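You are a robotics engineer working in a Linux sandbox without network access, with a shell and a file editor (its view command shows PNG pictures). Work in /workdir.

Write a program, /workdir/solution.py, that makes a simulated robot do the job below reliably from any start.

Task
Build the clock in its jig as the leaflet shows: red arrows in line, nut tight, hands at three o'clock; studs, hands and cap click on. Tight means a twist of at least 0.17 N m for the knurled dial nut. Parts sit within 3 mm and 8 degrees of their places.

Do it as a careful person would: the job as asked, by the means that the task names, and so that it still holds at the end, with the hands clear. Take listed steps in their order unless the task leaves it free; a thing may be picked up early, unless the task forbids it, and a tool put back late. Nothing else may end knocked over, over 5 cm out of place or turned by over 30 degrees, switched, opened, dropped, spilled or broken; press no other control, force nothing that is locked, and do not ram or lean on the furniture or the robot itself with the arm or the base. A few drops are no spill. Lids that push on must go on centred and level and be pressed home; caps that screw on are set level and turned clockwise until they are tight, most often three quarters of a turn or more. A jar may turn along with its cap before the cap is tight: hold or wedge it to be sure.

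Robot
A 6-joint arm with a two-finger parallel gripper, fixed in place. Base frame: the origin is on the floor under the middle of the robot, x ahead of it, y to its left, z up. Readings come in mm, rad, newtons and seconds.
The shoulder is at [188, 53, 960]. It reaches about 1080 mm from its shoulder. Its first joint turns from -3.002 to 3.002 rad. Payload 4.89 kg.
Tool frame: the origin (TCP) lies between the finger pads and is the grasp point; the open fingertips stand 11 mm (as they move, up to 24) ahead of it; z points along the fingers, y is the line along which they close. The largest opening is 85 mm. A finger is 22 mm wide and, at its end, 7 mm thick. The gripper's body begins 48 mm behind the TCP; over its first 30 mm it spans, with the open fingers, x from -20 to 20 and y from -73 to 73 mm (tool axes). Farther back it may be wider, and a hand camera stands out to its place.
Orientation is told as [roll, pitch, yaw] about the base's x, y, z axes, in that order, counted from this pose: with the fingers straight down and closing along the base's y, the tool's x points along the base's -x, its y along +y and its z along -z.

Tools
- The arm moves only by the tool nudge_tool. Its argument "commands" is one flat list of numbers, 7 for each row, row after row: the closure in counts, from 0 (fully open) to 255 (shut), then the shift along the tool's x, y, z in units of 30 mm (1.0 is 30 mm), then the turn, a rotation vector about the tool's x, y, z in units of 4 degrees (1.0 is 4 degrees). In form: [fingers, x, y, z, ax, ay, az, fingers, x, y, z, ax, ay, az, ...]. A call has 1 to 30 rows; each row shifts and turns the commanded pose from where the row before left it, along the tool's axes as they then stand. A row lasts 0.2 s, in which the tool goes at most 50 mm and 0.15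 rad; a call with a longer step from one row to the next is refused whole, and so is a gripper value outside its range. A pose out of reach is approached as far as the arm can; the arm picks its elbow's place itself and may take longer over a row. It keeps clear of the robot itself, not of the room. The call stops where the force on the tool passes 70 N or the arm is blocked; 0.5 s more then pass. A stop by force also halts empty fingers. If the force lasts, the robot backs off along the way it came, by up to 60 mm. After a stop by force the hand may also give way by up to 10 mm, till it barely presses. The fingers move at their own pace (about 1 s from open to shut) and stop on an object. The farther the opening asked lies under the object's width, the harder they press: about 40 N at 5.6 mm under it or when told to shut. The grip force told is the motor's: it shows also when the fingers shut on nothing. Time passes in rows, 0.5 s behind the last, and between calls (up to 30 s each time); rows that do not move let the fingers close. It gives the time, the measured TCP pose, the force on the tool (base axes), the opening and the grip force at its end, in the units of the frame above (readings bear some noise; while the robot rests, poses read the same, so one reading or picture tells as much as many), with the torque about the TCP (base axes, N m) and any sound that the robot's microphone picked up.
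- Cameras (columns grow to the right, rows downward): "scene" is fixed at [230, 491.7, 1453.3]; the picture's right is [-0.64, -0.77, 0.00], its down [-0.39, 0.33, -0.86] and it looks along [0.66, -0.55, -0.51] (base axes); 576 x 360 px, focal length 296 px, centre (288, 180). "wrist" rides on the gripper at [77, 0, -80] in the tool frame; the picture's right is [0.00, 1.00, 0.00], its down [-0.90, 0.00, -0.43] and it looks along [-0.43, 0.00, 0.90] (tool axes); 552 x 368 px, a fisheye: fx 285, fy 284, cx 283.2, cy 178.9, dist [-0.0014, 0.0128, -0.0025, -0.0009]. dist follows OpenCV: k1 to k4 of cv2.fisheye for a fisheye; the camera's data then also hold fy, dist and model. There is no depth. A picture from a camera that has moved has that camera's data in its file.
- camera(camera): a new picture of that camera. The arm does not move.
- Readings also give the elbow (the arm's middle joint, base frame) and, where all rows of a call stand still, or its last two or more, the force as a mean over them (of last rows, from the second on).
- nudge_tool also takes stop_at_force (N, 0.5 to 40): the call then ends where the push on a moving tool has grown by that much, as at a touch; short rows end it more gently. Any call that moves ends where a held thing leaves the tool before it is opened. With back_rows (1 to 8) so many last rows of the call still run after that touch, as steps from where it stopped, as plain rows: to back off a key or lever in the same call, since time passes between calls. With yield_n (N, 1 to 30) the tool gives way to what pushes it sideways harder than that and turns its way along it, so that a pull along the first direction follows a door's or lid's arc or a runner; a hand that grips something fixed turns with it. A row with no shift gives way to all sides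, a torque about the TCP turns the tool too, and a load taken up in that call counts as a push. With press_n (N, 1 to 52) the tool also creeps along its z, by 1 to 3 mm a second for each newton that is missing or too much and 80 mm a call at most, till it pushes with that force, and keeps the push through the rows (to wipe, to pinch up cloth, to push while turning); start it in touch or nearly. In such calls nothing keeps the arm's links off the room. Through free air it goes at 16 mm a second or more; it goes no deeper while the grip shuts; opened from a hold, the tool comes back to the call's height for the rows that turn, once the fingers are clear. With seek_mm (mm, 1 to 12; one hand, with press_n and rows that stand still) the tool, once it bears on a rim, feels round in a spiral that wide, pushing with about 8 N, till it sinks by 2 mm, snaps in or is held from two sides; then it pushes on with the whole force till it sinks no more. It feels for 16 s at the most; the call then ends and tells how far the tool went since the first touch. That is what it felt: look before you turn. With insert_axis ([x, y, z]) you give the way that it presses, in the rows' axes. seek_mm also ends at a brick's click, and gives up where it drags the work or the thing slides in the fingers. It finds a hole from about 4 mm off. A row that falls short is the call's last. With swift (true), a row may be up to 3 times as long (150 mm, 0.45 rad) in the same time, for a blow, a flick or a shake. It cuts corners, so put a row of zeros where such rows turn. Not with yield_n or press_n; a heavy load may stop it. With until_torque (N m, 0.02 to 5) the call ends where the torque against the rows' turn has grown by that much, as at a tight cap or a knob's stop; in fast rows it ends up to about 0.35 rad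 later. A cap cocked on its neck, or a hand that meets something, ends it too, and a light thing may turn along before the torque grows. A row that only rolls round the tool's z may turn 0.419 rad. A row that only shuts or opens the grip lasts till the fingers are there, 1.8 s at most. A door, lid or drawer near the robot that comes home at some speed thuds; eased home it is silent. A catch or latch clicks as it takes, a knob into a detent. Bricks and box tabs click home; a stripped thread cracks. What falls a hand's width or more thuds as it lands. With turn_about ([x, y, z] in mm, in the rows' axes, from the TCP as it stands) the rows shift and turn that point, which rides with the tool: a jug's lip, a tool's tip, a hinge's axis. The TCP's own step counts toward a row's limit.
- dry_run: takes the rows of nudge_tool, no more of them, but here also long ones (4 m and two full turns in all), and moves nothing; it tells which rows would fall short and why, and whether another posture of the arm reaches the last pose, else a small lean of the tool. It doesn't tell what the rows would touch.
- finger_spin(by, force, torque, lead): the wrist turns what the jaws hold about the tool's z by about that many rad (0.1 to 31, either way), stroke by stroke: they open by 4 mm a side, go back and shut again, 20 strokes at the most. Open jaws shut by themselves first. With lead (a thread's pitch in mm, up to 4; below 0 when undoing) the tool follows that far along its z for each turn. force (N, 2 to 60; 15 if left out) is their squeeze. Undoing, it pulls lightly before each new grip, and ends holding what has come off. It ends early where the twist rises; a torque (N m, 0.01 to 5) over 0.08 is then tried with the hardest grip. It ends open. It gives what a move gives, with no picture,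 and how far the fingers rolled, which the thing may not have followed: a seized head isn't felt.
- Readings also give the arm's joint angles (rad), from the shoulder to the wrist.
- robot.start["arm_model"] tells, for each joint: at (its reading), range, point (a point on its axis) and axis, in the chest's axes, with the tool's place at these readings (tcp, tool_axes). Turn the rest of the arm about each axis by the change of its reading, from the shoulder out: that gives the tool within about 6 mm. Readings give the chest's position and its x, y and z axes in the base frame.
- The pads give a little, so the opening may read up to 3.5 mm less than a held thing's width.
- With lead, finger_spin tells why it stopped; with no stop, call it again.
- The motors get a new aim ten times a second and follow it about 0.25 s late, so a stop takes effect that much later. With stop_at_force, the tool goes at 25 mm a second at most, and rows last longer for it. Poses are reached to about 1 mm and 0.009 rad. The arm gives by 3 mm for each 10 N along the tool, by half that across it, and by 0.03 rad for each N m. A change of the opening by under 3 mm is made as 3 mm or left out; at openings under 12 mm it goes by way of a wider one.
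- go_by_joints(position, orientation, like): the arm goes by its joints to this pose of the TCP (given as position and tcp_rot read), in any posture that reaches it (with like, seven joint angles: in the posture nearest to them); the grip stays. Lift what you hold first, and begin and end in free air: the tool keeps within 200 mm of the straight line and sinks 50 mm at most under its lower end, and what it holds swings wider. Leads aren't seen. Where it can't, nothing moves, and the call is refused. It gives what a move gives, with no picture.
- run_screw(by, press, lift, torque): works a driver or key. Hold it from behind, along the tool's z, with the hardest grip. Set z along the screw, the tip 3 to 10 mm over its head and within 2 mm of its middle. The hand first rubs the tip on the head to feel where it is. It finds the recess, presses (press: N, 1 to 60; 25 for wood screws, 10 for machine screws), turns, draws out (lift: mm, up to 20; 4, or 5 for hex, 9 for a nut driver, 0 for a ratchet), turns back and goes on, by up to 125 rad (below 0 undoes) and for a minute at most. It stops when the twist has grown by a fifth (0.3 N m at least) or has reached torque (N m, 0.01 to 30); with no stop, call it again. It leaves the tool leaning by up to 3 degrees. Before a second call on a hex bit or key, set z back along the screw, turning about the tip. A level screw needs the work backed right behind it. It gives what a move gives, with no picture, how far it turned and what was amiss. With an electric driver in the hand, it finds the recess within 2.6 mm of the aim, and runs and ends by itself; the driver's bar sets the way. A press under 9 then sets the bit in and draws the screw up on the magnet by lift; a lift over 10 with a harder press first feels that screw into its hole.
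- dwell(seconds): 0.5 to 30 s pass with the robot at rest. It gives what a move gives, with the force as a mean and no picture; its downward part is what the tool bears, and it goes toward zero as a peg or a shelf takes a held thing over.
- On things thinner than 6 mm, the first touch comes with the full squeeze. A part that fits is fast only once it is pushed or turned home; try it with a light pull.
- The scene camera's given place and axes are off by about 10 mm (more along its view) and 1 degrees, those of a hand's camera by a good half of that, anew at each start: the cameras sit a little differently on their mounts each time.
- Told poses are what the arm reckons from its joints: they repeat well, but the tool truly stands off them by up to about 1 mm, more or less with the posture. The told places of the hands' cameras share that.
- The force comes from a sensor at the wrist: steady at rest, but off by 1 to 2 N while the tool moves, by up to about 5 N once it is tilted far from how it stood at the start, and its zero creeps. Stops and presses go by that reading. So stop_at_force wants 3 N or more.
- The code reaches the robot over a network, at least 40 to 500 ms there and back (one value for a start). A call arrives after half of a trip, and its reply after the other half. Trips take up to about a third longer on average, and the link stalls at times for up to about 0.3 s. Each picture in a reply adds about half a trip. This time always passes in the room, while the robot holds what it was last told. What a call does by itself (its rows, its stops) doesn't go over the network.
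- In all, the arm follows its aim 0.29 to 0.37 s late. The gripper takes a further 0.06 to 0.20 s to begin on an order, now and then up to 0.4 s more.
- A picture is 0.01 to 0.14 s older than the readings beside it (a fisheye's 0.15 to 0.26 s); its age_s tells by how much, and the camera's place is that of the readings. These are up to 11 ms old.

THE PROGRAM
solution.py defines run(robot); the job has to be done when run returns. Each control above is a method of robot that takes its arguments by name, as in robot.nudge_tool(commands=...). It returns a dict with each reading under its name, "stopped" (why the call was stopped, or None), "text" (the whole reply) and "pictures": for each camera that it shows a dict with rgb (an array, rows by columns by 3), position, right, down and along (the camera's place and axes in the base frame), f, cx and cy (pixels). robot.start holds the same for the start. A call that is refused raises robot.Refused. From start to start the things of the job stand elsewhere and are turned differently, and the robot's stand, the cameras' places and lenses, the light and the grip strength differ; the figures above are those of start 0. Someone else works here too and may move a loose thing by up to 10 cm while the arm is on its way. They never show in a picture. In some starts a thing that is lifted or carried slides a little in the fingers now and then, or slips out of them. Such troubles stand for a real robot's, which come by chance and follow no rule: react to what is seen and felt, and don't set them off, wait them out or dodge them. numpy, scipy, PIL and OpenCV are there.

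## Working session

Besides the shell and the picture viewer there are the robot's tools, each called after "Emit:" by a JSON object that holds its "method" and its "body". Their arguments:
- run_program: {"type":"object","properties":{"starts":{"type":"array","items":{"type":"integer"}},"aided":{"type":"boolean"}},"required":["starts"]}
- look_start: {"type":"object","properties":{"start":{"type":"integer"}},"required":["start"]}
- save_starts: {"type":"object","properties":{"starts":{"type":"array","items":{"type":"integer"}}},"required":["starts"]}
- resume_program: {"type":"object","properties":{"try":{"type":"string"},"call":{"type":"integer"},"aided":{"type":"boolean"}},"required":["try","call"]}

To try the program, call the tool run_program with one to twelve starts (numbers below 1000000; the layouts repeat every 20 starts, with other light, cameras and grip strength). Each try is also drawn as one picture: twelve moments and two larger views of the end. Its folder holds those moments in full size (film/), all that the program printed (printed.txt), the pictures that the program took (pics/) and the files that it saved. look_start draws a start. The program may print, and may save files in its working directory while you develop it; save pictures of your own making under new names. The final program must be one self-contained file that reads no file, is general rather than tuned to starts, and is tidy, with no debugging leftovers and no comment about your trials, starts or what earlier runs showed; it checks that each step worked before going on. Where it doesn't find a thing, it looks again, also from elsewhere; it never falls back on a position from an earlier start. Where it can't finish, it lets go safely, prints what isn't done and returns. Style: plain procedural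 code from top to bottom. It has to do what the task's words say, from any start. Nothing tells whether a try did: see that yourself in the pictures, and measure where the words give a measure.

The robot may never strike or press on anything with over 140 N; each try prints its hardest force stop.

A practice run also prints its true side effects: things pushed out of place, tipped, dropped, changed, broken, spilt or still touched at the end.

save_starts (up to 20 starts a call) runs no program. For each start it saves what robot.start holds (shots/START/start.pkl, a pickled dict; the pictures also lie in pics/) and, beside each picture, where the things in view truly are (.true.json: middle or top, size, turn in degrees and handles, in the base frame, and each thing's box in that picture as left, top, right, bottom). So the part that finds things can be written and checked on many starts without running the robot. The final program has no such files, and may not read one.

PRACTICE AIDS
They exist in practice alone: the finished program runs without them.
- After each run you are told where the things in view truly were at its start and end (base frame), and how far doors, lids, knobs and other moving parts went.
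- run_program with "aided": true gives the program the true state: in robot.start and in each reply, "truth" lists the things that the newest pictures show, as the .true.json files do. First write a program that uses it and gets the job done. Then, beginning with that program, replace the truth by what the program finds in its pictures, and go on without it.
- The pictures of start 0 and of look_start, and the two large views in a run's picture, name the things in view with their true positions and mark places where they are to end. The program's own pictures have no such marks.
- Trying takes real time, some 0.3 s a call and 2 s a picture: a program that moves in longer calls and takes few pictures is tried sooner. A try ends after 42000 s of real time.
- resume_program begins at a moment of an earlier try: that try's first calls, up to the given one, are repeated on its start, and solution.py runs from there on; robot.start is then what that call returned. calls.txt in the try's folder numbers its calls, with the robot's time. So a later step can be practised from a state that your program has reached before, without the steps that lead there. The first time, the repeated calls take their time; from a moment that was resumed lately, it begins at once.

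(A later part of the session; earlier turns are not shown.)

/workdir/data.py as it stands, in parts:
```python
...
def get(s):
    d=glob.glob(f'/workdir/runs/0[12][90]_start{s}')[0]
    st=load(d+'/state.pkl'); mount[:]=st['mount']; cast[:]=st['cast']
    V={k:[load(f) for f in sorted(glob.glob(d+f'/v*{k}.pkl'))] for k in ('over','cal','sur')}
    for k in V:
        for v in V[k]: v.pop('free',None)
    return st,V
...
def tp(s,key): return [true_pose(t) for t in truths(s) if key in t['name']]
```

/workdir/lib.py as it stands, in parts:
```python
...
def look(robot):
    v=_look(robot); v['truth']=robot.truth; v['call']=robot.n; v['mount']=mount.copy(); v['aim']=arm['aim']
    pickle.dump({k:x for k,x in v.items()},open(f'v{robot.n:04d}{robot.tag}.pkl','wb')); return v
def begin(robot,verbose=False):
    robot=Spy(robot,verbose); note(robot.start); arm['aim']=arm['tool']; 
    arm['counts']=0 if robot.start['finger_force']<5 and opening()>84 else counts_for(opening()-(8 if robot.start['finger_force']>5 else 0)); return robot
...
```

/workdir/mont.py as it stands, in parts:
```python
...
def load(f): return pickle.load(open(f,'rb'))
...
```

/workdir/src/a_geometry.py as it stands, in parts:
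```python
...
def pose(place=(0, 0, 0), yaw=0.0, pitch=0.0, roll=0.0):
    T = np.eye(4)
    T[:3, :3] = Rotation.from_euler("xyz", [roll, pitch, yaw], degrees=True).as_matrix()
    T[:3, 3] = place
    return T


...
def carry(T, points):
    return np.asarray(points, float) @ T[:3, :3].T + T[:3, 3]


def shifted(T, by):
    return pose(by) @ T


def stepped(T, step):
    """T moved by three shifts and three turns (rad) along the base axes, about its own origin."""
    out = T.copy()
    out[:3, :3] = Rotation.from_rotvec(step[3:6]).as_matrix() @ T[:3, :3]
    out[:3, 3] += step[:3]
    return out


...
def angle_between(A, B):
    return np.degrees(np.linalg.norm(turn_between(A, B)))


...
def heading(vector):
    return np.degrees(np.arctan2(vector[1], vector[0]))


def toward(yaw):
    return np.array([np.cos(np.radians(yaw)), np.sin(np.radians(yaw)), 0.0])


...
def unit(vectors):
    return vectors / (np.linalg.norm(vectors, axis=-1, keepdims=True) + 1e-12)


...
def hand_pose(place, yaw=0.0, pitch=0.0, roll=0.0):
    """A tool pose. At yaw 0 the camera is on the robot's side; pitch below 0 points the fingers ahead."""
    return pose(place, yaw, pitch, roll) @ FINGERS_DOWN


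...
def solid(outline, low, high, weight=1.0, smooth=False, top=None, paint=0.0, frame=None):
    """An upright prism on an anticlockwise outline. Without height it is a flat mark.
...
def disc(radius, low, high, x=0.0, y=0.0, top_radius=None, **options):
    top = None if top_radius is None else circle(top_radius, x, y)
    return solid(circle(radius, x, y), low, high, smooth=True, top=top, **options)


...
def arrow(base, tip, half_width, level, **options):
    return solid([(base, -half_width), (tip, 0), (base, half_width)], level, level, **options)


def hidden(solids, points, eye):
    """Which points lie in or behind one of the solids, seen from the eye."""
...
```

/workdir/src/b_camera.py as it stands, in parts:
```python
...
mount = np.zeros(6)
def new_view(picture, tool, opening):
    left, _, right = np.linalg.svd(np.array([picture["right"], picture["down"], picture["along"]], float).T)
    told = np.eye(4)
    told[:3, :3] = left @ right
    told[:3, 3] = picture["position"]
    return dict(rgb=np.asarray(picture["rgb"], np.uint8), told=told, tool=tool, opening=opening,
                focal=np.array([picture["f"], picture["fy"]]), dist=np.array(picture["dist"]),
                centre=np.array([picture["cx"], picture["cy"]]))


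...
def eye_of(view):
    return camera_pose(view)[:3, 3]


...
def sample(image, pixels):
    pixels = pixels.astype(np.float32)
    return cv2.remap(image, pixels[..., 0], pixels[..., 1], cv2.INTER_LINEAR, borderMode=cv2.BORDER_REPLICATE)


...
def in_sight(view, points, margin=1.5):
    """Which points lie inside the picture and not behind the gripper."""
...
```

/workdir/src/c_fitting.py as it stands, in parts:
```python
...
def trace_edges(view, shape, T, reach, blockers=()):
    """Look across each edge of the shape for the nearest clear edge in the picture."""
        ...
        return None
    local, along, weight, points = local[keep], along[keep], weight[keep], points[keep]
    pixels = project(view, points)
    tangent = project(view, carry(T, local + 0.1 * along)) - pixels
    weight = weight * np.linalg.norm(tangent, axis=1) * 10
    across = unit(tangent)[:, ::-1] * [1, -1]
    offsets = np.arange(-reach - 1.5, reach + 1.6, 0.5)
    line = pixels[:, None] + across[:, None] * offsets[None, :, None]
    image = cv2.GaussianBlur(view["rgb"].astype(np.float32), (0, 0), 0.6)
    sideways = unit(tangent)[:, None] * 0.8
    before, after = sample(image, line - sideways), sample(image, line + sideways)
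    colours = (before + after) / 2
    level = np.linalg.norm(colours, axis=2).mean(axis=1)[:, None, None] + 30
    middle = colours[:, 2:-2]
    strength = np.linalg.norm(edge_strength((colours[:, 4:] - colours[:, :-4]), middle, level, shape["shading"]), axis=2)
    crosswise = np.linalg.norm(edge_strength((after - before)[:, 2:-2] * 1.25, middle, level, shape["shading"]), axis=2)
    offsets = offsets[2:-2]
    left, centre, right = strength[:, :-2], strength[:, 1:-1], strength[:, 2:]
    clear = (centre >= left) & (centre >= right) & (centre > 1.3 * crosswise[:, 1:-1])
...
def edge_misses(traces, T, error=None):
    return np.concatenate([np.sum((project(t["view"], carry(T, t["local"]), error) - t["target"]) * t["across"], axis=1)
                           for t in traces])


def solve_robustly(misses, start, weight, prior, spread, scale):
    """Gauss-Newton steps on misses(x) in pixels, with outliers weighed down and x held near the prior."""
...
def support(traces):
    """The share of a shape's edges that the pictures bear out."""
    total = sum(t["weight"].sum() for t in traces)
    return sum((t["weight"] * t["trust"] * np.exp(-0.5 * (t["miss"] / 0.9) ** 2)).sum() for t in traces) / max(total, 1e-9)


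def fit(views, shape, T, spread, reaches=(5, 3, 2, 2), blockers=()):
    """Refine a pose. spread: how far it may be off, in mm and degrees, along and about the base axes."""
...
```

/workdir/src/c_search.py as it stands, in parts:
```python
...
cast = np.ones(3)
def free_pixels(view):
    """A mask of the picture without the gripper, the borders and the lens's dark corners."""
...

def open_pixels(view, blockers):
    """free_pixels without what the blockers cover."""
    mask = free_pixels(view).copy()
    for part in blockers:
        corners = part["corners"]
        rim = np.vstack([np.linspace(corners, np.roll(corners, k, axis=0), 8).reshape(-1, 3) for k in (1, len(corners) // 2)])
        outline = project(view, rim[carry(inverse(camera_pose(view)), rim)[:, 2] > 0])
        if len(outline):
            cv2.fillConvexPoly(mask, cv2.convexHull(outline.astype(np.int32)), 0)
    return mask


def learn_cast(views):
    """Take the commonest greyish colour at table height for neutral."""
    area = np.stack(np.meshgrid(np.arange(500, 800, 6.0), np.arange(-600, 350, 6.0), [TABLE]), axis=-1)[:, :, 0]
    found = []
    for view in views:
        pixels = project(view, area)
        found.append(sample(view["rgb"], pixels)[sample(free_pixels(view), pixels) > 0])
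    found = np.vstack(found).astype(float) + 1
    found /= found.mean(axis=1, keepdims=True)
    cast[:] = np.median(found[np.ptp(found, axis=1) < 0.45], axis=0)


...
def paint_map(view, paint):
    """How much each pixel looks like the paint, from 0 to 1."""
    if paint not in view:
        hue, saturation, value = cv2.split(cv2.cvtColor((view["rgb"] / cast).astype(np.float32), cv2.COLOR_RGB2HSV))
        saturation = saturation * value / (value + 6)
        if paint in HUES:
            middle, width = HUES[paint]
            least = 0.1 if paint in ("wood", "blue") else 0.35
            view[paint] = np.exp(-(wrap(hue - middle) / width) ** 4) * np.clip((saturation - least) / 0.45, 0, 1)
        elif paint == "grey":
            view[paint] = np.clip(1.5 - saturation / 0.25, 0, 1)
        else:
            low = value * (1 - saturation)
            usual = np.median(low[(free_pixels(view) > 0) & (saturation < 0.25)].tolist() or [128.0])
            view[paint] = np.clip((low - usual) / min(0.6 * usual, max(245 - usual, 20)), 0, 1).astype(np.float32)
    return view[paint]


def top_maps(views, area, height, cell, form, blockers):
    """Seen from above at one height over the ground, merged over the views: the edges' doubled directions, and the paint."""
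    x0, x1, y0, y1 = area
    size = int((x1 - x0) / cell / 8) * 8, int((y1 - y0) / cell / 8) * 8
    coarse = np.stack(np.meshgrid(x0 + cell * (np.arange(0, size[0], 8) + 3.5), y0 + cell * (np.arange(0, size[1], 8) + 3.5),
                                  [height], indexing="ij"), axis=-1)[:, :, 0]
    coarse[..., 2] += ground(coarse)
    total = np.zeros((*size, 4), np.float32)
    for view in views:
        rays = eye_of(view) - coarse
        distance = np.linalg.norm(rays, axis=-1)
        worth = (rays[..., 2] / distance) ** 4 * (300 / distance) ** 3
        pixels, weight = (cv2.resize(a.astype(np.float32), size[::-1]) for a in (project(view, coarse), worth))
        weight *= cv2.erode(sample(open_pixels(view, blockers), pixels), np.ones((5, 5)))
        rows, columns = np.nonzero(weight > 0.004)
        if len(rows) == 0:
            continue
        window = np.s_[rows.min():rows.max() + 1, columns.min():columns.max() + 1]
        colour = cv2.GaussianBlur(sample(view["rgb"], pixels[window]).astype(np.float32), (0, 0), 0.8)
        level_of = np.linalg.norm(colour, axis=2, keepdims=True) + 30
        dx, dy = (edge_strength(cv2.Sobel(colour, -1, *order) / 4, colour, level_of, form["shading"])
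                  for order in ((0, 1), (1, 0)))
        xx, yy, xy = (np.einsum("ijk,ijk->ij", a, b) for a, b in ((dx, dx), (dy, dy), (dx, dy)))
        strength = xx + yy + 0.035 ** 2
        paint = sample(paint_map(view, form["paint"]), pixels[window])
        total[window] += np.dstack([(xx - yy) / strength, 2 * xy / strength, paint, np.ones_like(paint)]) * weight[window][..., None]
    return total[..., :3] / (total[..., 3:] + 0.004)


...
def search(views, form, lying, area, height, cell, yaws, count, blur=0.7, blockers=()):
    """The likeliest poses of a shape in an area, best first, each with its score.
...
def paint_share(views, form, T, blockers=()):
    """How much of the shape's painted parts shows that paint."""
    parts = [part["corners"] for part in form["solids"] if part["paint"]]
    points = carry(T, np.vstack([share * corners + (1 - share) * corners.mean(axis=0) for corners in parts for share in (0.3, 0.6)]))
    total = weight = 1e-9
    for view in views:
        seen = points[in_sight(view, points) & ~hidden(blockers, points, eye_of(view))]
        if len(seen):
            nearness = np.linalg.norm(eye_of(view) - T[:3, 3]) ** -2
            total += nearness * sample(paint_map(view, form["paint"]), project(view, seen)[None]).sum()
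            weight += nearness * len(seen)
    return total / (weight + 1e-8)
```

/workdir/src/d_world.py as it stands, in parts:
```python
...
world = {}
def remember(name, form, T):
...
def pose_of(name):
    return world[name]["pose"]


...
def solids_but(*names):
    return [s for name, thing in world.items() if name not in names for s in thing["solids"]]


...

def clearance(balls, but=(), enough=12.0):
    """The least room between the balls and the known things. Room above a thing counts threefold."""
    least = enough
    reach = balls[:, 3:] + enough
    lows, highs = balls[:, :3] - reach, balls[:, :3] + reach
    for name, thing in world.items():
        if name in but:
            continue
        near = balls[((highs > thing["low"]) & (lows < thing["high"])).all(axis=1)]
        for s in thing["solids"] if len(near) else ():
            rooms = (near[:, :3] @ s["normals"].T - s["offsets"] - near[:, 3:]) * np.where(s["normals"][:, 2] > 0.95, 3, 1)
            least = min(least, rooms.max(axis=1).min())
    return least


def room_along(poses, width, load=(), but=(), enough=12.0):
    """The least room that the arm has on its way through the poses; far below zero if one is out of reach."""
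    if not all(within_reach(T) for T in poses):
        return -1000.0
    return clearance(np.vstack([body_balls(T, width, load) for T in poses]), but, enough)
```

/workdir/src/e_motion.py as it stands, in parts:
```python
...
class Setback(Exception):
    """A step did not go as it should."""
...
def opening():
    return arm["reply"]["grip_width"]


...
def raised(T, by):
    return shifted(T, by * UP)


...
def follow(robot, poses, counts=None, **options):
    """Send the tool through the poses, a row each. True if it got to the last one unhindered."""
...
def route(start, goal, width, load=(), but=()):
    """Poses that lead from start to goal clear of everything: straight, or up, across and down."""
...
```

View /workdir/v/a.png

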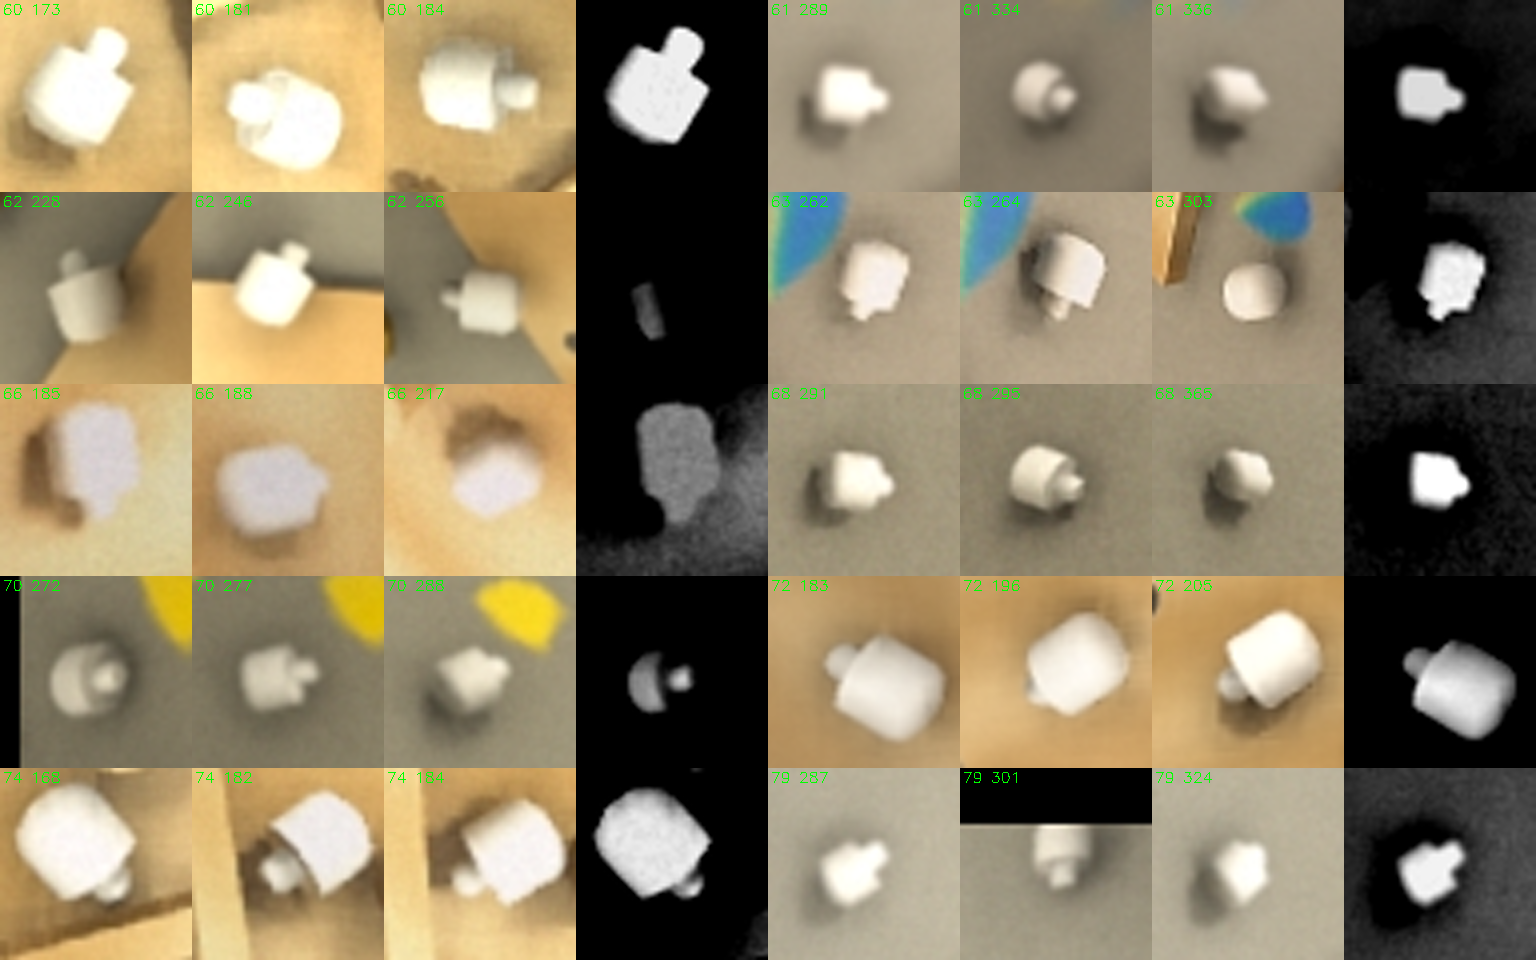

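```bash
cd /workdir && ls runs | tr '\n' ' '; for d in 012 013 016; do echo "=== $d"; cat runs/${d}_*/solution.py; done; echo; grep -h -i "seek\|snap" runs/01[4-7]*/log.txt | cut -c1-600 | head -12
```

```text
002_start10 003_start10 004_start20 004_start21 004_start22 004_start23 004_start24 004_start25 004_start26 004_start27 004_start28 004_start29 005_start30 005_start31 005_start32 005_start33 005_start34 005_start35 005_start36 005_start37 005_start38 005_start39 006_start10 006_start50 007_start10 008_start50 009_start50 010_start50 011_start50 012_start50 013_start50 014_start50 015_start50 016_start50 017_start50 018_start50 019_start60 019_start61 019_start62 019_start63 019_start64 019_start65 019_start66 019_start67 019_start68 019_start69 020_start70 020_start71 020_start72 020_start73 020_start74 020_start75 020_start76 020_start77 020_start78 020_start79 === 012
import sys; sys.path.insert(0,'/workdir')
from lib import *
def run(robot):
    robot=begin(robot); mount[:]=np.load('/workdir/v/mount50.npy')[:6]
    S=pose((559.3,-150.3,768.6),-0.3); D=pose((480.64,37.26,768.05),55.1)
    phi,s,e=70,-1,25
    G=np.eye(4); G[:3,:3]=np.array([(0,-s,0),(0,0,s),(-1,0,0)]).T; G[:3,3]=(89,0,3)
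    def about(p,a): return pose(p)@pose(pitch=-a)@pose(-np.array(p))
    Dp=D@pose(yaw=phi)
    def tool(th): return Dp@about((-48,0,0),th)@about((75,0,3),e-th)@G
    for T in (tool(0),tool(e),S@pose(yaw=phi)@about((0,0,0),7)@G): print(within_reach(T),wrist_roll(T),arm_posture(T[:3,3],T[:3,2]))
    go(robot,shifted(arm['aim'],(0,0,100))); set_fingers(robot,22); A=tool(0)@pose((0,0,-40)); go(robot,shifted(A,(0,0,150))); go(robot,A); robot.tag='a'; align(robot,A)
    go(robot,tool(0),step=5,stop_at_force=4); look(robot); rep('in')
    follow(robot,[tool(t) for t in np.arange(2,13,2)]); look(robot); rep('12'); print(tr(robot,'dial'))
    set_fingers(robot,0); look(robot); rep('shut'); print(tr(robot,'dial'))
    follow(robot,[tool(t) for t in np.linspace(14,e,6)]); look(robot); rep('25'); print(tr(robot,'dial'))
    H=inverse(G)@pose(yaw=-phi)
    go(robot,shifted(arm['aim'],(0,0,70))); v=look(robot); rep('up'); print(tr(robot,'dial'),pp(v['tool']@H))
    T,q=fit([v],DIAL,v['tool']@H,[2,2,2,1,1,1]); print(pp(T),q)
    def at(h,th): return shifted(S,(0,0,h))@pose(yaw=phi)@about((0,0,0),th)@G
    go(robot,at(90,25)); go(robot,at(60,7)); v=align(robot,at(42,7)); rep('above'); print(tr(robot,'dial'),pp(v['tool']@H)); scene(robot,'s1')
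    T,q=fit([v],DIAL,v['tool']@H,[2,2,2,1,1,1]); print(pp(T),q)
    go(robot,at(13.5,7),step=3,stop_at_force=4); v=look(robot); rep('down'); print(tr(robot,'dial'),pp(inverse(S)@v['tool']@H))
=== 013
import sys; sys.path.insert(0,'/workdir')
from lib import *
def run(robot):
    robot=begin(robot); mount[:]=np.load('/workdir/v/mount50.npy')[:6]; arm['counts']=255
    S=pose((559.3,-150.3,768.6),-0.3)
    phi,s,e=70,-1,25
    G=np.eye(4); G[:3,:3]=np.array([(0,-s,0),(0,0,s),(-1,0,0)]).T; G[:3,3]=(89,0,3)
    H=inverse(G)@pose(yaw=-phi)
    v=look(robot); T,q=fit([v],DIAL,v['tool']@H,[4,4,2,1,1,1]); H=inverse(v['tool'])@T; print(pp(T),q)
    def at(h,th): return shifted(S,(0,0,h))@pose(yaw=phi)@about((0,0,0),th)@pose(yaw=-phi)@inverse(H)
    v=align(robot,at(42,7)); rep('above'); print(tr(robot,'dial'),pp(inverse(S)@v['tool']@H))
    for h in (22,13.5):
        go(robot,at(h,7),step=2,stop_at_force=4); rep('down'); v=look(robot); print(tr(robot,'dial'),pp(inverse(S)@v['tool']@H),tr(robot,'movement'))
    T0=arm['aim']; m=carry(T0,(0,0,16)); side=toward(phi+90)
    set_fingers(robot,14); look(robot); print('open',tr(robot,'dial'))
    m1=carry(S,toward(phi)*77+[0,0,3])
    def rel(k):
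        R=np.eye(4); R[:3,:3]=Rotation.from_rotvec(-side*np.radians(18*k)).as_matrix()
        return pose(m+(m1-m)*k)@R@pose(-m)@T0
    for k in (.25,.5,.75,1):
        follow(robot,line_to(arm['aim'],rel(k),3,2),counts_for(14+8*k)); look(robot); rep(k); print(tr(robot,'dial'))
    go(robot,arm['aim']@pose((0,0,-40)),step=8); go(robot,shifted(arm['aim'],(0,0,90))); set_fingers(robot,85)
    D,q=fit(views(robot,S[:3,3],190,[(-70,0),(0,10),(70,0)]),DIAL,S,[2,2,2,2,2,4]); print('dial',pp(inverse(S)@D),q,tr(robot,'dial'))
=== 016
import sys; sys.path.insert(0,'/workdir')
from lib import *
def run(robot):
    robot=begin(robot); mount[:]=np.load('/workdir/v/mount50.npy')[:6]
    go(robot,shifted(arm['aim'],(0,0,90))); set_fingers(robot,85)
    D=pose((559.45,-149.9,768),2); robot.tag='dial'
    D,q=fit(views(robot,D[:3,3],190,[(-70,0),(0,10),(70,0)]),DIAL,D,[2,2,1,.3,.3,4]); print('dial',pp(D),q,tr(robot,'dial'))
    for name,c,yaw,k in [('twelve',(424,-325,747),-114,0),('hour stud',(414,-379,747),147,1)]:
        robot.tag='stud'; T=pose(c,yaw,90)@pose((0,0,-3)); set_fingers(robot,30); go(robot,hand_pose((*c[:2],900),yaw+180))
        T,q=fit(views(robot,c,140,[(yaw+180,10,0,0),(yaw+90,0,0,0)]),STUD,T,[2,2,.3,1,1,5]); T=pose(T[:3,3],heading(T[:3,2]),90); print('stud',T[:3,3],heading(T[:3,2]),q)
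        p=np.radians(18); zt=np.array([np.cos(p),0,-np.sin(p)]); xt=np.array([np.sin(p),0,np.cos(p)])
        G=np.eye(4); G[:3,:3]=np.c_[xt,np.cross(zt,xt),zt]; G[:3,3]=(6.3-24*zt[0]-11*xt[0],0,-.5-24*zt[2]+11*xt[2])
        A=T@G; set_fingers(robot,24); go(robot,shifted(A,(0,0,50))); align(robot,shifted(A,(0,0,18))); go(robot,shifted(A,(0,0,-3)),step=3,stop_at_force=3.5); rep('down'); v=look(robot); print(pp(inverse(A)@v['tool']))
        set_fingers(robot,0); v=look(robot); rep('grip'); H=inverse(v['tool'])@T
        go(robot,shifted(A,(0,0,130))); v=look(robot); T,q=fit([v],STUD,v['tool']@H,[1,1,.3,1,1,1]); H2=inverse(v['tool'])@T; print('held',H[:3,3],H[:3,2],H2[:3,3],H2[:3,2],q,tr(robot,name))
        hole=carry(D,STUD_HOLES[k]+[0,0,6]); S=pose(hole,-105); P=S@inverse(H2); print(within_reach(P),arm_posture(P[:3,3],P[:3,2])['bend'])
        go(robot,shifted(P,(0,0,110))); go(robot,shifted(P,(0,0,40))); v=align(robot,shifted(P,(0,0,11))); T,q=fit([v],STUD,v['tool']@H2,[.5,.5,.5,1,1,1]);print('above',pp(inverse(S)@v['tool']@H2),pp(inverse(S)@T),tr(robot,name))
        go(robot,shifted(P,(0,0,-1)),step=2,stop_at_force=5); rep('down'); v=look(robot); print(pp(inverse(S)@v['tool']@H2),tr(robot,name))
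        if (inverse(S)@v['tool']@H2)[2,3]>3.5:
            follow(robot,[arm['aim']]*2,press_n=8,seek_mm=2,insert_axis=list(-arm['aim'][2,:3])); rep('seek'); v=look(robot); print(pp(inverse(S)@v['tool']@H2),tr(robot,name))
        set_fingers(robot,24); go(robot,shifted(arm['aim'],(0,0,30)),step=10); look(robot); print('released',tr(robot,name)); go(robot,shifted(arm['aim'],(0,0,80)))
        set_fingers(robot,0); Q=hand_pose(hole+[0,0,12+24],0); go(robot,shifted(Q,(0,0,60))); align(robot,shifted(Q,(0,0,10)))
        go(robot,shifted(Q,(0,0,-2)),step=2,stop_at_force=4); rep('touch'); 
        for F in (15,30,48):
            follow(robot,[arm['aim']]*6,press_n=F); rep(F); look(robot); print(tr(robot,name),arm['tool'][2,3]-Q[2,3])
        go(robot,shifted(Q,(0,0,80)))

#33 267.9 nudge {'press_n': 8, 'seek_mm': 2} p=[558.8, -149.8, 805.1] F=[0.43, -2.8, 7.77] M=[0.23, 0.01, 0.0] w=24.8/37.5 stopped in row 2: it sank and bears again, or is held from two sides; the commanded pose is now the measured one ['the tool went since the first touch: [-0.8, -0.8, 0.2]', 'stopped in row 2: it sank and bears again, or is held from two sides; the commanded pose is now the measured one']
#68 550.3 nudge {'press_n': 30} p=[629.7, -148.5, 809.2] F=[-5.49, 2.46, 27.15] M=[0.2, 0.21, 0.02] w=0.0/28.2  ['heard: snap']
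#113 603.7 nudge {'press_n': 8, 'seek_mm': 2, 'insert_axis': [np.float64(-0.9505493623153263), np.float64(0.01304025311343654), np.float64(0.31029963196991495)]} p=[569.6, -201.3, 796.8] F=[12.36, -4.03, 5.5] M=[0.07, 0.51, -1.18] w=14.0/37.7 stopped in row 2: it sank and bears again, or is held from two sides; the commanded pose is now the measured one ['the tool went since the first touch: [2.9, -0.4, -5.3]', 'stopped in row 2: it sank and bears again, or is held from two sides; the commanded pose is now the measured one']
#52 695.1 nudge {'press_n': 8, 'seek_mm': 2} p=[559.5, -149.3, 811.0] F=[-0.25, -0.39, 6.8] M=[0.17, 0.05, 0.0] w=12.9/38.3 stopped in row 2: it sank and bears again, or is held from two sides; the commanded pose is now the measured one ['the tool went since the first touch: [-0.7, 0.4, -6.3]', 'heard: snap', 'stopped in row 2: it sank and bears again, or is held from two sides; the commanded pose is now the measured one']
#102 749.5 nudge {'press_n': 15} p=[559.9, -149.4, 818.2] F=[-1.54, 0.36, 12.36] M=[0.2, 0.18, 0.0] w=12.9/37.6  ['heard: snap']
#149 798.1 nudge {'press_n': 15} p=[560.0, -149.2, 825.0] F=[-3.04, 0.34, 13.35] M=[0.25, 0.03, 0.01] w=12.9/37.3  ['heard: snap']
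```

```bash
cd /workdir && python - <<'E'
s=open('src/c_search.py').read()
a=s.index('def open_pixels'); b=s.index('def learn_cast(')
s=s[:a]+s[b:]
s=s.replace("cv2.erode(sample(open_pixels(view, blockers), pixels), np.ones((5, 5)))","cv2.erode(sample(free_pixels(view), pixels), np.ones((5, 5)))")
s=s.replace('''        pixels, weight = (cv2.resize''','''        worth[worth > 0.004] *= ~hidden(blockers, coarse[worth > 0.004], eye_of(view))
        pixels, weight = (cv2.resize''')
s=s.replace('''        elif paint == "grey":
            view[paint] = np.clip(1.5 - saturation / 0.25, 0, 1)
        else:
            low = value * (1 - saturation)
            usual = np.median(low[(free_pixels(view) > 0) & (saturation < 0.25)].tolist() or [128.0])
            view[paint] = np.clip((low - usual) / min(0.6 * usual, max(245 - usual, 20)), 0, 1).astype(np.float32)
''','''        else:
            low = np.clip(value * (1 - saturation), 0, 255)
            usual = cv2.medianBlur(low[::4, ::4].astype(np.uint8), 25).astype(np.float32)
            usual = cv2.resize(usual, low.shape[::-1]) + 1
            lighter = np.clip((low - usual) / np.clip(0.5 * (255 - usual), 15, 0.4 * usual + 15), 0, 1)
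            view[paint] = lighter * np.clip(2 - saturation / 0.17, 0, 1)
''')
s=s.replace('''    parts = [part["corners"] for part in form["solids"] if part["paint"]]
''','''    parts = [part["corners"] for part in form["solids"] if part["paint"]]
    if not parts:
        return 1.0
''')
open('src/c_search.py','w').write(s)

s=open('src/c_fitting.py').read()
s=s.replace('''    image = cv2.GaussianBlur(view["rgb"].astype(np.float32), (0, 0), 0.6)
''','')
s=s.replace("sample(image, line - sideways), sample(image, line + sideways)",'sample(view["smooth"], line - sideways), sample(view["smooth"], line + sideways)')
open('src/c_fitting.py','w').write(s)
s=open('src/b_camera.py').read()
s=s.replace('''    return dict(rgb=np.asarray(picture["rgb"], np.uint8), told=told, tool=tool, opening=opening,
''','''    rgb = np.asarray(picture["rgb"], np.uint8)
    return dict(rgb=rgb, smooth=cv2.GaussianBlur(rgb.astype(np.float32), (0, 0), 0.6), told=told, tool=tool, opening=opening,
''')
open('src/b_camera.py','w').write(s)
s=open('lib.py').read()
s=s.replace("pickle.dump({k:x for k,x in v.items()}","pickle.dump({k:x for k,x in v.items() if k!='smooth'}")
s+='''
def loadv(f):
    v=load(f); v.pop('free',None); v['smooth']=cv2.GaussianBlur(v['rgb'].astype(np.float32),(0,0),.6); return v
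'''
open('lib.py','w').write(s)
s=open('data.py').read()
s=s.replace("[load(f) for f in sorted(glob.glob(d+f'/v*{k}.pkl'))]","[loadv(f) for f in sorted(glob.glob(d+f'/v*{k}.pkl'))]")
open('data.py','w').write(s)
E
cat > src/b_parts.py <<'E'
# ---------------------------------------------------------------- the things of the job

TABLE = 740.0
PLATE = 748.0


def shape(solids, spacing=1.0, shading=0.5, paint="red", rests=(), turn=360):
    """rests: the ways it lies on the ground, likeliest first; turn: the step of yaw in which it is searched for."""
    corners = np.vstack([part["corners"] for part in solids])
    middle = (corners.min(axis=0) + corners.max(axis=0)) / 2
    rests = [shifted(T, -carry(T, middle) * [1, 1, 0] - carry(T, corners)[:, 2].min() * UP) for T in rests]
    return dict(solids=solids, spacing=spacing, shading=shading, paint=paint, rests=rests, turn=turn, middle=middle,
                corners=corners, size=np.linalg.norm((corners - middle)[:, :2], axis=1).max())


UPRIGHT, ON_ITS_SIDE, UPSIDE_DOWN = pose(), pose(pitch=90), pose(roll=180)


def clock_hand(hole, half_width, length, paint):
    blade = [(5.5, -half_width), (length - 8, -half_width), (length, 0), (length - 8, half_width), (5.5, half_width)]
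    solids = [disc(6.6, 0, 7, paint=1), disc(hole, 7, 7), solid(blade, 5.6, 7, paint=1)]
    return shape(solids, 0.7, 0.15, paint, [pose(pitch=np.degrees(5.6 / (length - 6.6))), UPSIDE_DOWN], 6)


# The jig's and the board's origins lie on their tops; x points to twelve o'clock.
JIG = shape([box(-87.5, 125.5, -87.5, 87.5, -8, 0), arrow(98, 122, 14, 0.3, weight=2, paint=1),
             *[disc(3.8, 0.4, 0.4, x, y, weight=2) for x in (-76, 76) for y in (-76, 76)],
             *[disc(8, 0, 20, *70 * toward(a)[:2], weight=0.5) for a in (0, 90, 180, 270)],
             *[box(*corners, 0, 9, weight=0.3) for corners in [
                 (-37.5, -29.5, -37.5, 37.5), (-29.5, 29.5, 29.5, 37.5), (-29.5, 29.5, -37.5, -29.5),
                 (29.5, 37.5, 14, 37.5), (29.5, 37.5, -37.5, -14)]]], 2.0, 0.5, "red", [UPRIGHT])
BOARD = shape([box(-72, 52, -125, 75, -8, 0, paint=1), box(-15, 25, 41, 59, 0, 18, weight=0.5),
               *[disc(6, 0, 8, -50, y, weight=0.5) for y in (-85, -40, 5, 50)],
               *[disc(3, 8, 8, -50, y) for y in (-85, -40, 5, 50)],
               box(-8, 8, -31, -23, 0, 14, weight=0), box(13, 21, -103, -87, 0, 14, weight=0)],
              2.0, 0.5, "wood", [UPRIGHT], 5)
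MOVEMENT = shape([box(-27.6, 27.6, -27.6, 27.6, 0, 18), arrow(14, 26.2, 8.2, 18.2, weight=2, paint=1),
                  box(-25.1, -13.9, -22.1, 22.1, 18.2, 18.2), disc(4.85, 18, 38), disc(3.65, 38, 45),
                  disc(2.45, 45, 52), disc(1.5, 52, 57)], 0.7, 0.5, "red", [UPRIGHT], 10)
# The hanger's origin is the underside of its big hole; x points to its tail.
HANGER = shape([solid([(-12, -7.5), (-7.5, -12), (30.5, -12), (30.5, 12), (-7.5, 12), (-12, 7.5)], 0, 1.5),
                box(29, 30.5, -12, 12, -17, 0),
                solid([(29, -12), (44, -12), (52, -4), (52, 4), (44, 12), (29, 12)], -17, -15.5),
                disc(5.1, 1.5, 1.5), disc(2.8, -15.5, -15.5, x=43)], 1.0, 1.0, "red", [pose(pitch=-22.5)], 10)
STUD_HOLES = [70 * toward(a) for a in (0, -90, 180, 90)]
DIAL = shape([disc(85, 0, 6, paint=1), arrow(44.5, 56.3, 6.2, 6.3, weight=2), disc(5.15, 6, 6),
              *[disc(3.3, 6, 6, *hole[:2]) for hole in STUD_HOLES]], 1.5, 0.3, "blue", [UPRIGHT])
DIAL_REST = shape([disc(48, -28, 0)])
NUT = shape([disc(11.85, 0, 9, paint=1), disc(5.1, 9, 9, weight=0.5)], 0.7, 0.3, "brass", [UPRIGHT])
# A stud's origin is the underside of its head.
STUD = shape([disc(6.9, 0, 9.6, paint=1), disc(6.9, 9.6, 12, top_radius=3.9, paint=1), disc(2.8, -5.6, 0, paint=1)],
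             0.7, 0.3, "brass", [ON_ITS_SIDE], 30)
CAP = shape([disc(6.45, 0, 8.3, paint=1), disc(6.45, 8.3, 10.8, top_radius=5.1, paint=1)], 0.7, 0.3, "red", [UPRIGHT])
# The leaflet's origin is the middle of its foot; it leans back along x.
LEAFLET = shape([solid([(0, 0), (3, 0), (127, 265), (124, 265)], -210, 210, frame=pose(roll=90)),
                 solid([(2, 0), (193, 0), (126, 265)], -210, 210, weight=0, frame=pose(roll=90))], 4.0, 0.6)
LEAFLET_FOOT = shape([box(0, 15, -210, 210, 0, 0, paint=1)], 4.0, 0.6, "white")
# The table with the partition behind it and the wall beside it, from the jig's origin.
ROOM = shape([box(-232, 600, -800, 660, -60, -8), box(460, 600, -800, 900, -8, 600), box(-900, 600, -900, -700, -8, 900)])

# The loose things, in the order in which they are searched for.
BRASS_STUDS = ["brass stud A", "brass stud B", "brass stud C"]
FORMS = {"board": BOARD, "dial": DIAL, "movement": MOVEMENT, "hour hand": clock_hand(3.7, 3.6, 44.5, "yellow"),
         "minute hand": clock_hand(2.6, 3.0, 60.5, "orange"), "nut": NUT, "cap": CAP,
         **{name: STUD for name in BRASS_STUDS}, "white stud": dict(STUD, paint="white"), "hanger": HANGER}
E
cat > src/f_looking.py <<'E'
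# ---------------------------------------------------------------- looking for things

# How far a pose may be off, in mm and degrees: of a thing that lies flat, and of one that may lean on another.
LYING = np.array([3, 3, 0.4, 0.2, 0.2, 10])
LEANING = np.array([3, 3, 3, 10, 10, 10])


def viewpoint(point, distance, yaw, pitch, roll=0.0):
    """The tool pose from which the camera sees a point in the free middle of its picture."""
    T = hand_pose((0, 0, 0), yaw, pitch, roll)
    T[:3, 3] = point - carry(T, np.array([77, 0, -80]) + distance * unit(np.array([-0.36, 0, 0.93])))
    return T


def look_at(robot, point, distance, turn, pitch, roll=0.0, but=()):
    """A picture of a point, from as near to the wished pose as is free. turn counts from straight outward."""
    outward = heading(point - SHOULDER)
    options = product((0, 25, 50, 90, 140), (0, -20, 20, -40, 40, -70, 70), (0, -12, 12, -25, -40, -55))
    for farther, turned, tipped in sorted(options, key=lambda o: 0.6 * o[0] + 0.5 * abs(o[1]) + abs(o[2])):
        T = viewpoint(point, distance + farther, outward + turn + turned, pitch + tipped, roll)
        if pitch + tipped < -48 or room_along([T], opening(), arm["load"]) < 11:
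            continue
        if hidden(solids_but("unknown", *but), point[None] + 12 * UP, carry(T, (77, 0, -80)))[0]:
            continue
        poses = route(arm["aim"], T, opening(), arm["load"])
        if poses and follow(robot, poses):
            return [look(robot)]
    return []


def close_views(robot, name, T):
    """Three pictures of a thing from near by."""
    form = FORMS[name]
    point, distance = carry(T, form["middle"]), max(140.0, 110 + form["size"])
    return [view for turn, pitch in ((-65, -8), (0, 10), (65, -8))
            for view in look_at(robot, point, distance, turn, pitch, but=[name])]


def calibrate(views, jig):
    """Find how the camera sits on its mount, together with the jig's pose."""
    spread = np.r_[8, 8, 12, np.radians([1.5, 1.5, 1.5]), 20, 20, 0.3, np.radians([0.1, 0.1, 3])]
    x = np.r_[mount, np.zeros(6)]
    for reach, share in ((16, 0.3), (12, 0.5), (12, 1), (8, 1), (5, 1), (3, 1), (2, 1), (2, 1)):
        chosen = views[:max(3, int(share * len(views)))]
        form = JIG if reach < 6 else dict(JIG, solids=JIG["solids"][:2])
        traces = [t for t in (trace_edges(v, form, stepped(jig, x[6:]), reach) for v in chosen) if t]
        weight = np.concatenate([t["weight"] * t["trust"] for t in traces]) / 4
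        x = solve_robustly(lambda x: edge_misses(traces, stepped(jig, x[6:]), x[:6]), x, weight, 0 * x, spread, 0.5 * reach)
        mount[:] = x[:6]
    for view in views:
        view.pop("free", None)
    return stepped(jig, x[6:]), support(traces)


def remember_bench(jig, leaflet):
    remember("jig", JIG, jig)
    remember("room", ROOM, jig)
    remember("leaflet", LEAFLET, leaflet)


def expect_unknown(height):
    """Keep the hand this high over the table while things on it are still unseen."""
    remember("unknown", shape([box(-260, 400, -700, 700, -8, height - 8)]), pose_of("jig"))


def find_bench(robot):
    """Find the jig and the leaflet, and set the camera right by the jig. Returns the pictures taken."""
    views = []
    for x, z in ((500, 1050), (430, 1120), (540, 1100)):
        for y in sorted((200, -120, -440), reverse=bool(arm["tool"][1, 3] > -120)):
            go(robot, hand_pose((x, y, z)))
            views.append(look(robot))
        learn_cast(views)
        world.clear()
        mount[:] = 0
        jig = search(views, JIG, pose((0, 0, 8)), (380, 1060, -560, 300), 8, 2.5, range(-12, 13, 4), 1, blur=2)[0][0]
        x, y = jig[:2, 3]
        area = (x + 110, x + 380, y - 480, y + 480)
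        leaflet = search(views, LEAFLET_FOOT, UPRIGHT, area, 0, 2.5, range(-16, 17, 2), 1, blur=2)[0][0]
        leaflet, _ = fit(views, LEAFLET, leaflet, [15, 30, 5, 0.5, 0.5, 3], (14, 8, 4))
        remember_bench(jig, shifted(leaflet, (-25, 0, 0)))
        expect_unknown(70)
        near = [view for way in ((320, 0, 20), (280, -60, 5), (260, -120, 10), (200, -90, 0, 20), (210, 0, -15),
                                 (190, 0, 30), (200, 60, 0, -20), (250, 110, 10))
                for view in look_at(robot, carry(jig, (15, 0, 0)), *way)]
        jig, quality = calibrate(near + views, jig)
        if quality > 0.55:
            remember_bench(jig, fit(views + near, LEAFLET, leaflet, [15, 30, 1, 0.5, 0.5, 3], (10, 5, 3))[0])
            return near + views
    raise Setback("the jig is not to be seen")


def tour(robot, attempt):
    """Pictures of the whole table, from other places at each attempt."""
    aside, turn = ((0, 0), (80, 45), (-50, -45))[attempt % 3]
    rows = ((-120, (-520, -340, -160, 40, 260)), (130, (260, 0, -180, -350, -520)))
    return [view for x, ys in rows for y in ys
            for view in look_at(robot, carry(pose_of("jig"), (x + aside / 2, y + aside, -8)), 270, turn, 12, but=FORMS)]


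def blockers_of(name):
    return solids_but("room", "unknown", "jig", "board", name)


def likeness(views, name, T, spread, reaches=(5, 3, 2, 2)):
    """The pose refined, and how well edges and paint bear it out, from 0 to 1."""
    blockers = blockers_of(name) + [s for plate in {"jig", "board"} & set(world) - {name} for s in world[plate]["solids"]]
    T, edges = fit(views, FORMS[name], T, spread, reaches, blockers)
    return T, edges * min(1.0, paint_share(views, FORMS[name], T, blockers) / 0.45)


def recognise(views, name, T):
    """Try the ways in which the thing may lie at about this pose, and take the best."""
    form = FORMS[name]
    middle, guesses, spread = carry(T, form["middle"]), [T], LYING
    if "stud" in name:
        head = carry(T, (0, 0, 5.5))
        guesses = [pose(head, yaw) @ pose(-head) @ T for yaw in range(0, 360, 30)]
    elif name == "hanger":
        spread = LEANING
        guesses = [pose(middle + up * UP, heading(T[:3, 0]) + yaw, pitch) @ pose(-form["middle"])
                   for yaw in (0, 180) for up in (0, 5, 10) for pitch in (-5, -22.5, -35)]
    elif name == "dial":
        red = [paint_share(views, dict(solids=[dict(DIAL["solids"][1], paint=1)], paint="red"), T @ pose(yaw=yaw))
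               for yaw in range(0, 360, 3)]
        guesses = [T @ pose(yaw=3 * np.argmax(np.convolve(red[-1:] + red + red[:1], [1, 1, 1], "valid")))]
    elif "hand" in name:
        guesses, spread = [T, raised(T, 7)], LEANING
    T = max((likeness(views, name, guess, spread, (7, 4, 2)) for guess in guesses), key=lambda found: found[1])[0]
    return likeness(views, name, T, spread)


def nearest_views(views, point, count=4):
    showing = [view for view in views if in_sight(view, point[None], 6)[0]]
    return sorted(showing, key=lambda view: np.linalg.norm(eye_of(view) - point))[:count]


def candidates(views, name):
    """Poses at which the pictures seem to show the thing, best first."""
    form = FORMS[name]
    x, y = pose_of("jig")[:2, 3]
    big = form["size"] > 80
    area = (x - 330, x + 400, y - 650, y + 500) if big else (x - 218, x + 340, y - 630, y + 330)
    lying = raised(form["rests"][0], 28 * (name == "dial"))
    height = dict(dial=34, board=8, movement=18, hanger=10).get(name, 15 if "hand" in name else 8)
    found = search(views, form, lying, area, height, 2.5 if big else 1.25, range(0, 360, form["turn"]), 2 if big else 6,
                   2 if big else 0.7, blockers_of(name))
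    found = [(*recognise(nearest_views(views, carry(T, form["middle"])), name, T), score) for T, score in found]
    return [T for T, quality, score in sorted(found, key=lambda f: -f[1] * f[2])]


def find(robot, views, name):
    """Look closely at the likeliest places of a thing, and remember where it is. True if it was found."""
    for T in candidates(views, name)[:3]:
        T, quality = recognise(close_views(robot, name, T), name, T)
        if quality > 0.45:
            remember(name, FORMS[name], T)
            return True
    return False
E
python - <<'E'
s=open('/workdir/src/d_world.py').read()
s=s.replace('''def clearance(balls, but=(), enough=12.0):
    """The least room between the balls and the known things. Room above a thing counts threefold."""''','''def clearance(balls, but=(), enough=12.0, above=1):
    """The least room between the balls and the known things. Room above a thing counts `above` times."""''')
s=s.replace('0.95, 3, 1)','0.95, above, 1)')
s=s.replace("def room_along(poses, width, load=(), but=(), enough=12.0):","def room_along(poses, width, load=(), but=(), enough=12.0, above=1):")
s=s.replace("for T in poses]), but, enough)","for T in poses]), but, enough, above)")
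open('/workdir/src/d_world.py','w').write(s)
E
cat > solution.py <<'E'
import sys; sys.path.insert(0,'/workdir')
from data import *
KEY={'board':'board','dial':'poured','movement':'movement','hour hand':'short','minute hand':'long','nut':'nut','cap':'cap','white stud':'twelve','hanger':'hanger'}
def run(robot):
    import lib
    robot=begin(robot); robot.tag='cal'; s=int(os.getcwd().split('start')[-1]); t0=time.time()
    V=find_bench(robot); robot.tag='sur'; V+=tour(robot,0); out=[]
    for name in FORMS:
        robot.tag='_'+name.replace(' ','')
        res=''
        for T in candidates(V,name)[:3]:
            n0=robot.n; C=close_views(robot,name,T); T1,q=recognise(C,name,T); out.append((name,T,T1,q,[v['call'] for v in C]))
            Tt=min(tp(s,KEY.get(name,'hour stud')),key=lambda X:gap(T1,X))
            res+=f' {q:.2f}({gap(T1,Tt):.1f},{np.degrees(np.arccos(min(1,T1[:3,2]@Tt[:3,2]))) if "stud" in name else angle_between(T1,Tt):.0f})'
            if q>.45: remember(name,FORMS[name],T1); break
        if name=='movement': expect_unknown(30)
        print(name[:2]+name[-1],res,end=';')
    pickle.dump(dict(out=out,world={k:w['pose'] for k,w in world.items()},mount=mount.copy(),cast=cast.copy()),open('state.pkl','wb')); print(round(time.time()-t0),pose_of('jig')[:3,3])
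E
python -c "import solution"
```

```text
(no output)
```

Emit:
{"method": "run_program", "body": {"starts": [82,87,93,99]}}

```text
start 82: the program ran to its end; ended at 461 s after 207 calls; force stops 0; side effects: none; picture: runs/021_start82/film.png
truly, at the start (base frame, mm): clock movement middle [415.0, -221.0, 768.0], turned 162.0 degrees; clock hanger middle [454.0, -463.0, 745.0], turned 25.0 degrees; poured dial middle [514.0, 147.0, 771.0], turned -78.0 degrees; knurled dial nut middle [398.0, -431.0, 744.0], turned 0.0 degrees; twelve stud middle [610.0, -237.0, 755.0], turned -26.0 degrees; hour stud middle [546.0, -452.0, 755.0], turned 38.0 degrees; hour stud middle [623.0, -282.0, 747.0], turned 150.0 degrees; hour stud middle [687.0, -450.0, 747.0], turned 38.0 degrees; short hour hand middle [598.0, -447.0, 759.0], turned -90.0 degrees; long minute hand middle [607.0, -523.0, 759.0], turned -90.0 degrees; centre cap middle [455.0, -366.0, 745.0], turned 20.0 degrees; dial rest middle [514.0, 147.0, 754.0], turned -103.0 degrees
truly, at the end (base frame, mm): clock movement middle [415.0, -221.0, 768.0], turned 162.0 degrees; clock hanger middle [454.0, -463.0, 745.0], turned 25.0 degrees; poured dial middle [514.0, 147.0, 771.0], turned -78.0 degrees; knurled dial nut middle [398.0, -431.0, 744.0], turned 0.0 degrees; hour stud middle [546.0, -452.0, 755.0], turned 38.0 degrees; hour stud middle [536.0, -294.0, 747.0], turned 175.0 degrees; hour stud middle [687.0, -450.0, 747.0], turned 38.0 degrees; short hour hand middle [598.0, -447.0, 759.0], turned -90.0 degrees; long minute hand middle [607.0, -523.0, 759.0], turned -90.0 degrees; centre cap middle [455.0, -366.0, 745.0], turned 20.0 degrees; clock parts board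 middle [588.0, -453.0, 753.0], turned -90.0 degrees
bod  0.76(0.5,0);dil  0.78(0.6,0);mot  0.75(1.0,0);hod  0.62(1.1,2);mid  0.71(31.6,2);nut  0.80(0.8,3);cap  0.75(0.9,17);brA  0.00(2.3,29) 0.57(1.0,2);brB  0.00(1.7,0) 0.57(3.1,66);brC  0.00(5.8,62) 0.28(58.4,62) 0.12(0.6,0);whd  0.62(4.9,89);har  0.64(1.2,2);372 [ 560.56 -149.74  748.56]

start 87: the program ran to its end; ended at 345 s after 171 calls; force stops 0; side effects: none; picture: runs/021_start87/film.png
truly, at the start (base frame, mm): clock movement middle [654.0, -523.0, 768.0], turned 28.0 degrees; clock hanger middle [699.0, -126.0, 760.0], turned 7.0 degrees; poured dial middle [716.0, 87.0, 771.0], turned -84.0 degrees; knurled dial nut middle [653.0, -328.0, 744.0], turned -168.0 degrees; twelve stud middle [721.0, -355.0, 747.0], turned 148.0 degrees; hour stud middle [793.0, -216.0, 755.0], turned -122.0 degrees; hour stud middle [676.0, -319.0, 747.0], turned 127.0 degrees; short hour hand middle [803.0, -506.0, 759.0], turned -74.0 degrees; long minute hand middle [832.0, -577.0, 759.0], turned -74.0 degrees; centre cap middle [516.0, -531.0, 745.0], turned 12.0 degrees
truly, at the end (base frame, mm): clock movement middle [654.0, -523.0, 768.0], turned 28.0 degrees; clock hanger middle [699.0, -126.0, 760.0], turned 7.0 degrees; poured dial middle [716.0, 87.0, 771.0], turned -84.0 degrees; hour stud middle [793.0, -216.0, 755.0], turned -122.0 degrees; hour stud middle [658.0, -212.0, 755.0], turned 123.0 degrees; dial rest middle [716.0, 87.0, 754.0], turned -109.0 degrees; clock leaflet middle [1014.0, -323.0, 873.0], turned -84.0 degrees; clock parts board middle [795.0, -514.0, 753.0], turned -74.0 degrees
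bod  0.82(0.6,0);dil  0.76(0.5,0);mot  0.76(0.5,0);hod  0.61(0.9,2);mid  0.72(31.6,15);nut  0.76(0.6,5);cap  0.73(0.6,17);brA  0.61(0.4,1);brB  0.53(0.1,0);brC  0.50(0.6,0);whd  0.50(0.6,0);har  0.72(4.5,13);319 [ 709.61 -199.59  748.24]

start 93: the program ran to its end; ended at 334 s after 171 calls; force stops 0; side effects: none; picture: runs/021_start93/film.png
truly, at the start (base frame, mm): clock movement middle [640.0, -326.0, 768.0], turned 26.0 degrees; clock hanger middle [936.0, -609.0, 745.0], turned 84.0 degrees; poured dial middle [776.0, 47.0, 771.0], turned -89.0 degrees; knurled dial nut middle [562.0, -454.0, 744.0], turned -12.0 degrees; twelve stud middle [792.0, -427.0, 747.0], turned -5.0 degrees; hour stud middle [764.0, -153.0, 755.0], turned -142.0 degrees; hour stud middle [601.0, -206.0, 747.0], turned 15.0 degrees; hour stud middle [706.0, -637.0, 747.0], turned -168.0 degrees; short hour hand middle [731.0, -491.0, 759.0], turned -76.0 degrees; long minute hand middle [758.0, -562.0, 759.0], turned -76.0 degrees; centre cap middle [549.0, -562.0, 746.0], turned -67.0 degrees
truly, at the end (base frame, mm): clock movement middle [640.0, -326.0, 768.0], turned 26.0 degrees; clock hanger middle [936.0, -609.0, 745.0], turned 84.0 degrees; poured dial middle [776.0, 47.0, 771.0], turned -89.0 degrees; hour stud middle [706.0, -637.0, 747.0], turned -168.0 degrees; clock parts board middle [723.0, -499.0, 753.0], turned -76.0 degrees; clock leaflet middle [1002.0, -292.0, 873.0], turned -86.0 degrees
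bod  0.77(0.4,0);dil  0.81(0.8,0);mot  0.75(0.8,0);hod  0.53(0.9,4);mid  0.71(31.3,15);nut  0.76(0.7,4);cap  0.72(0.3,2);brA  0.48(0.6,1);brB  0.54(1.1,0);brC  0.61(0.4,0);whd  0.57(4.6,90);har  0.55(1.1,1);316 [ 710.26 -199.93  748.7 ]

start 99: the program ran to its end; ended at 355 s after 171 calls; force stops 0; side effects: none; picture: runs/021_start99/film.png
truly, at the start (base frame, mm): clock movement middle [472.0, -210.0, 768.0], turned 174.0 degrees; clock hanger middle [468.0, -560.0, 745.0], turned 109.0 degrees; poured dial middle [561.0, 2.0, 771.0], turned -36.0 degrees; knurled dial nut middle [514.0, -416.0, 744.0], turned -160.0 degrees; twelve stud middle [759.0, -343.0, 747.0], turned -86.0 degrees; hour stud middle [568.0, -350.0, 747.0], turned -176.0 degrees; hour stud middle [704.0, -355.0, 747.0], turned -31.0 degrees; short hour hand middle [667.0, -495.0, 759.0], turned -100.0 degrees; long minute hand middle [662.0, -571.0, 759.0], turned -100.0 degrees; centre cap middle [511.0, -328.0, 746.0], turned 31.0 degrees; clock parts board middle [656.0, -499.0, 753.0], turned -100.0 degrees
truly, at the end (base frame, mm): clock movement middle [472.0, -210.0, 768.0], turned 174.0 degrees; clock hanger middle [468.0, -560.0, 745.0], turned 109.0 degrees; poured dial middle [561.0, 2.0, 771.0], turned -36.0 degrees; knurled dial nut middle [514.0, -416.0, 744.0], turned -160.0 degrees; twelve stud middle [759.0, -343.0, 747.0], turned -86.0 degrees; hour stud middle [568.0, -350.0, 747.0], turned -176.0 degrees; short hour hand middle [667.0, -495.0, 759.0], turned -100.0 degrees; long minute hand middle [662.0, -571.0, 759.0], turned -100.0 degrees; centre cap middle [511.0, -328.0, 746.0], turned 31.0 degrees; clock parts board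 middle [656.0, -499.0, 753.0], turned -100.0 degrees
bod  0.80(0.2,0);dil  0.83(0.5,0);mot  0.77(0.6,0);hod  0.59(0.9,2);mid  0.68(31.3,10);nut  0.78(0.9,3);cap  0.74(0.7,12);brA  0.61(5.4,89);brB  0.58(0.6,0);brC  0.54(1.1,0);whd  0.63(0.9,0);har  0.66(1.1,2);323 [ 610.47 -199.7   748.76]
```

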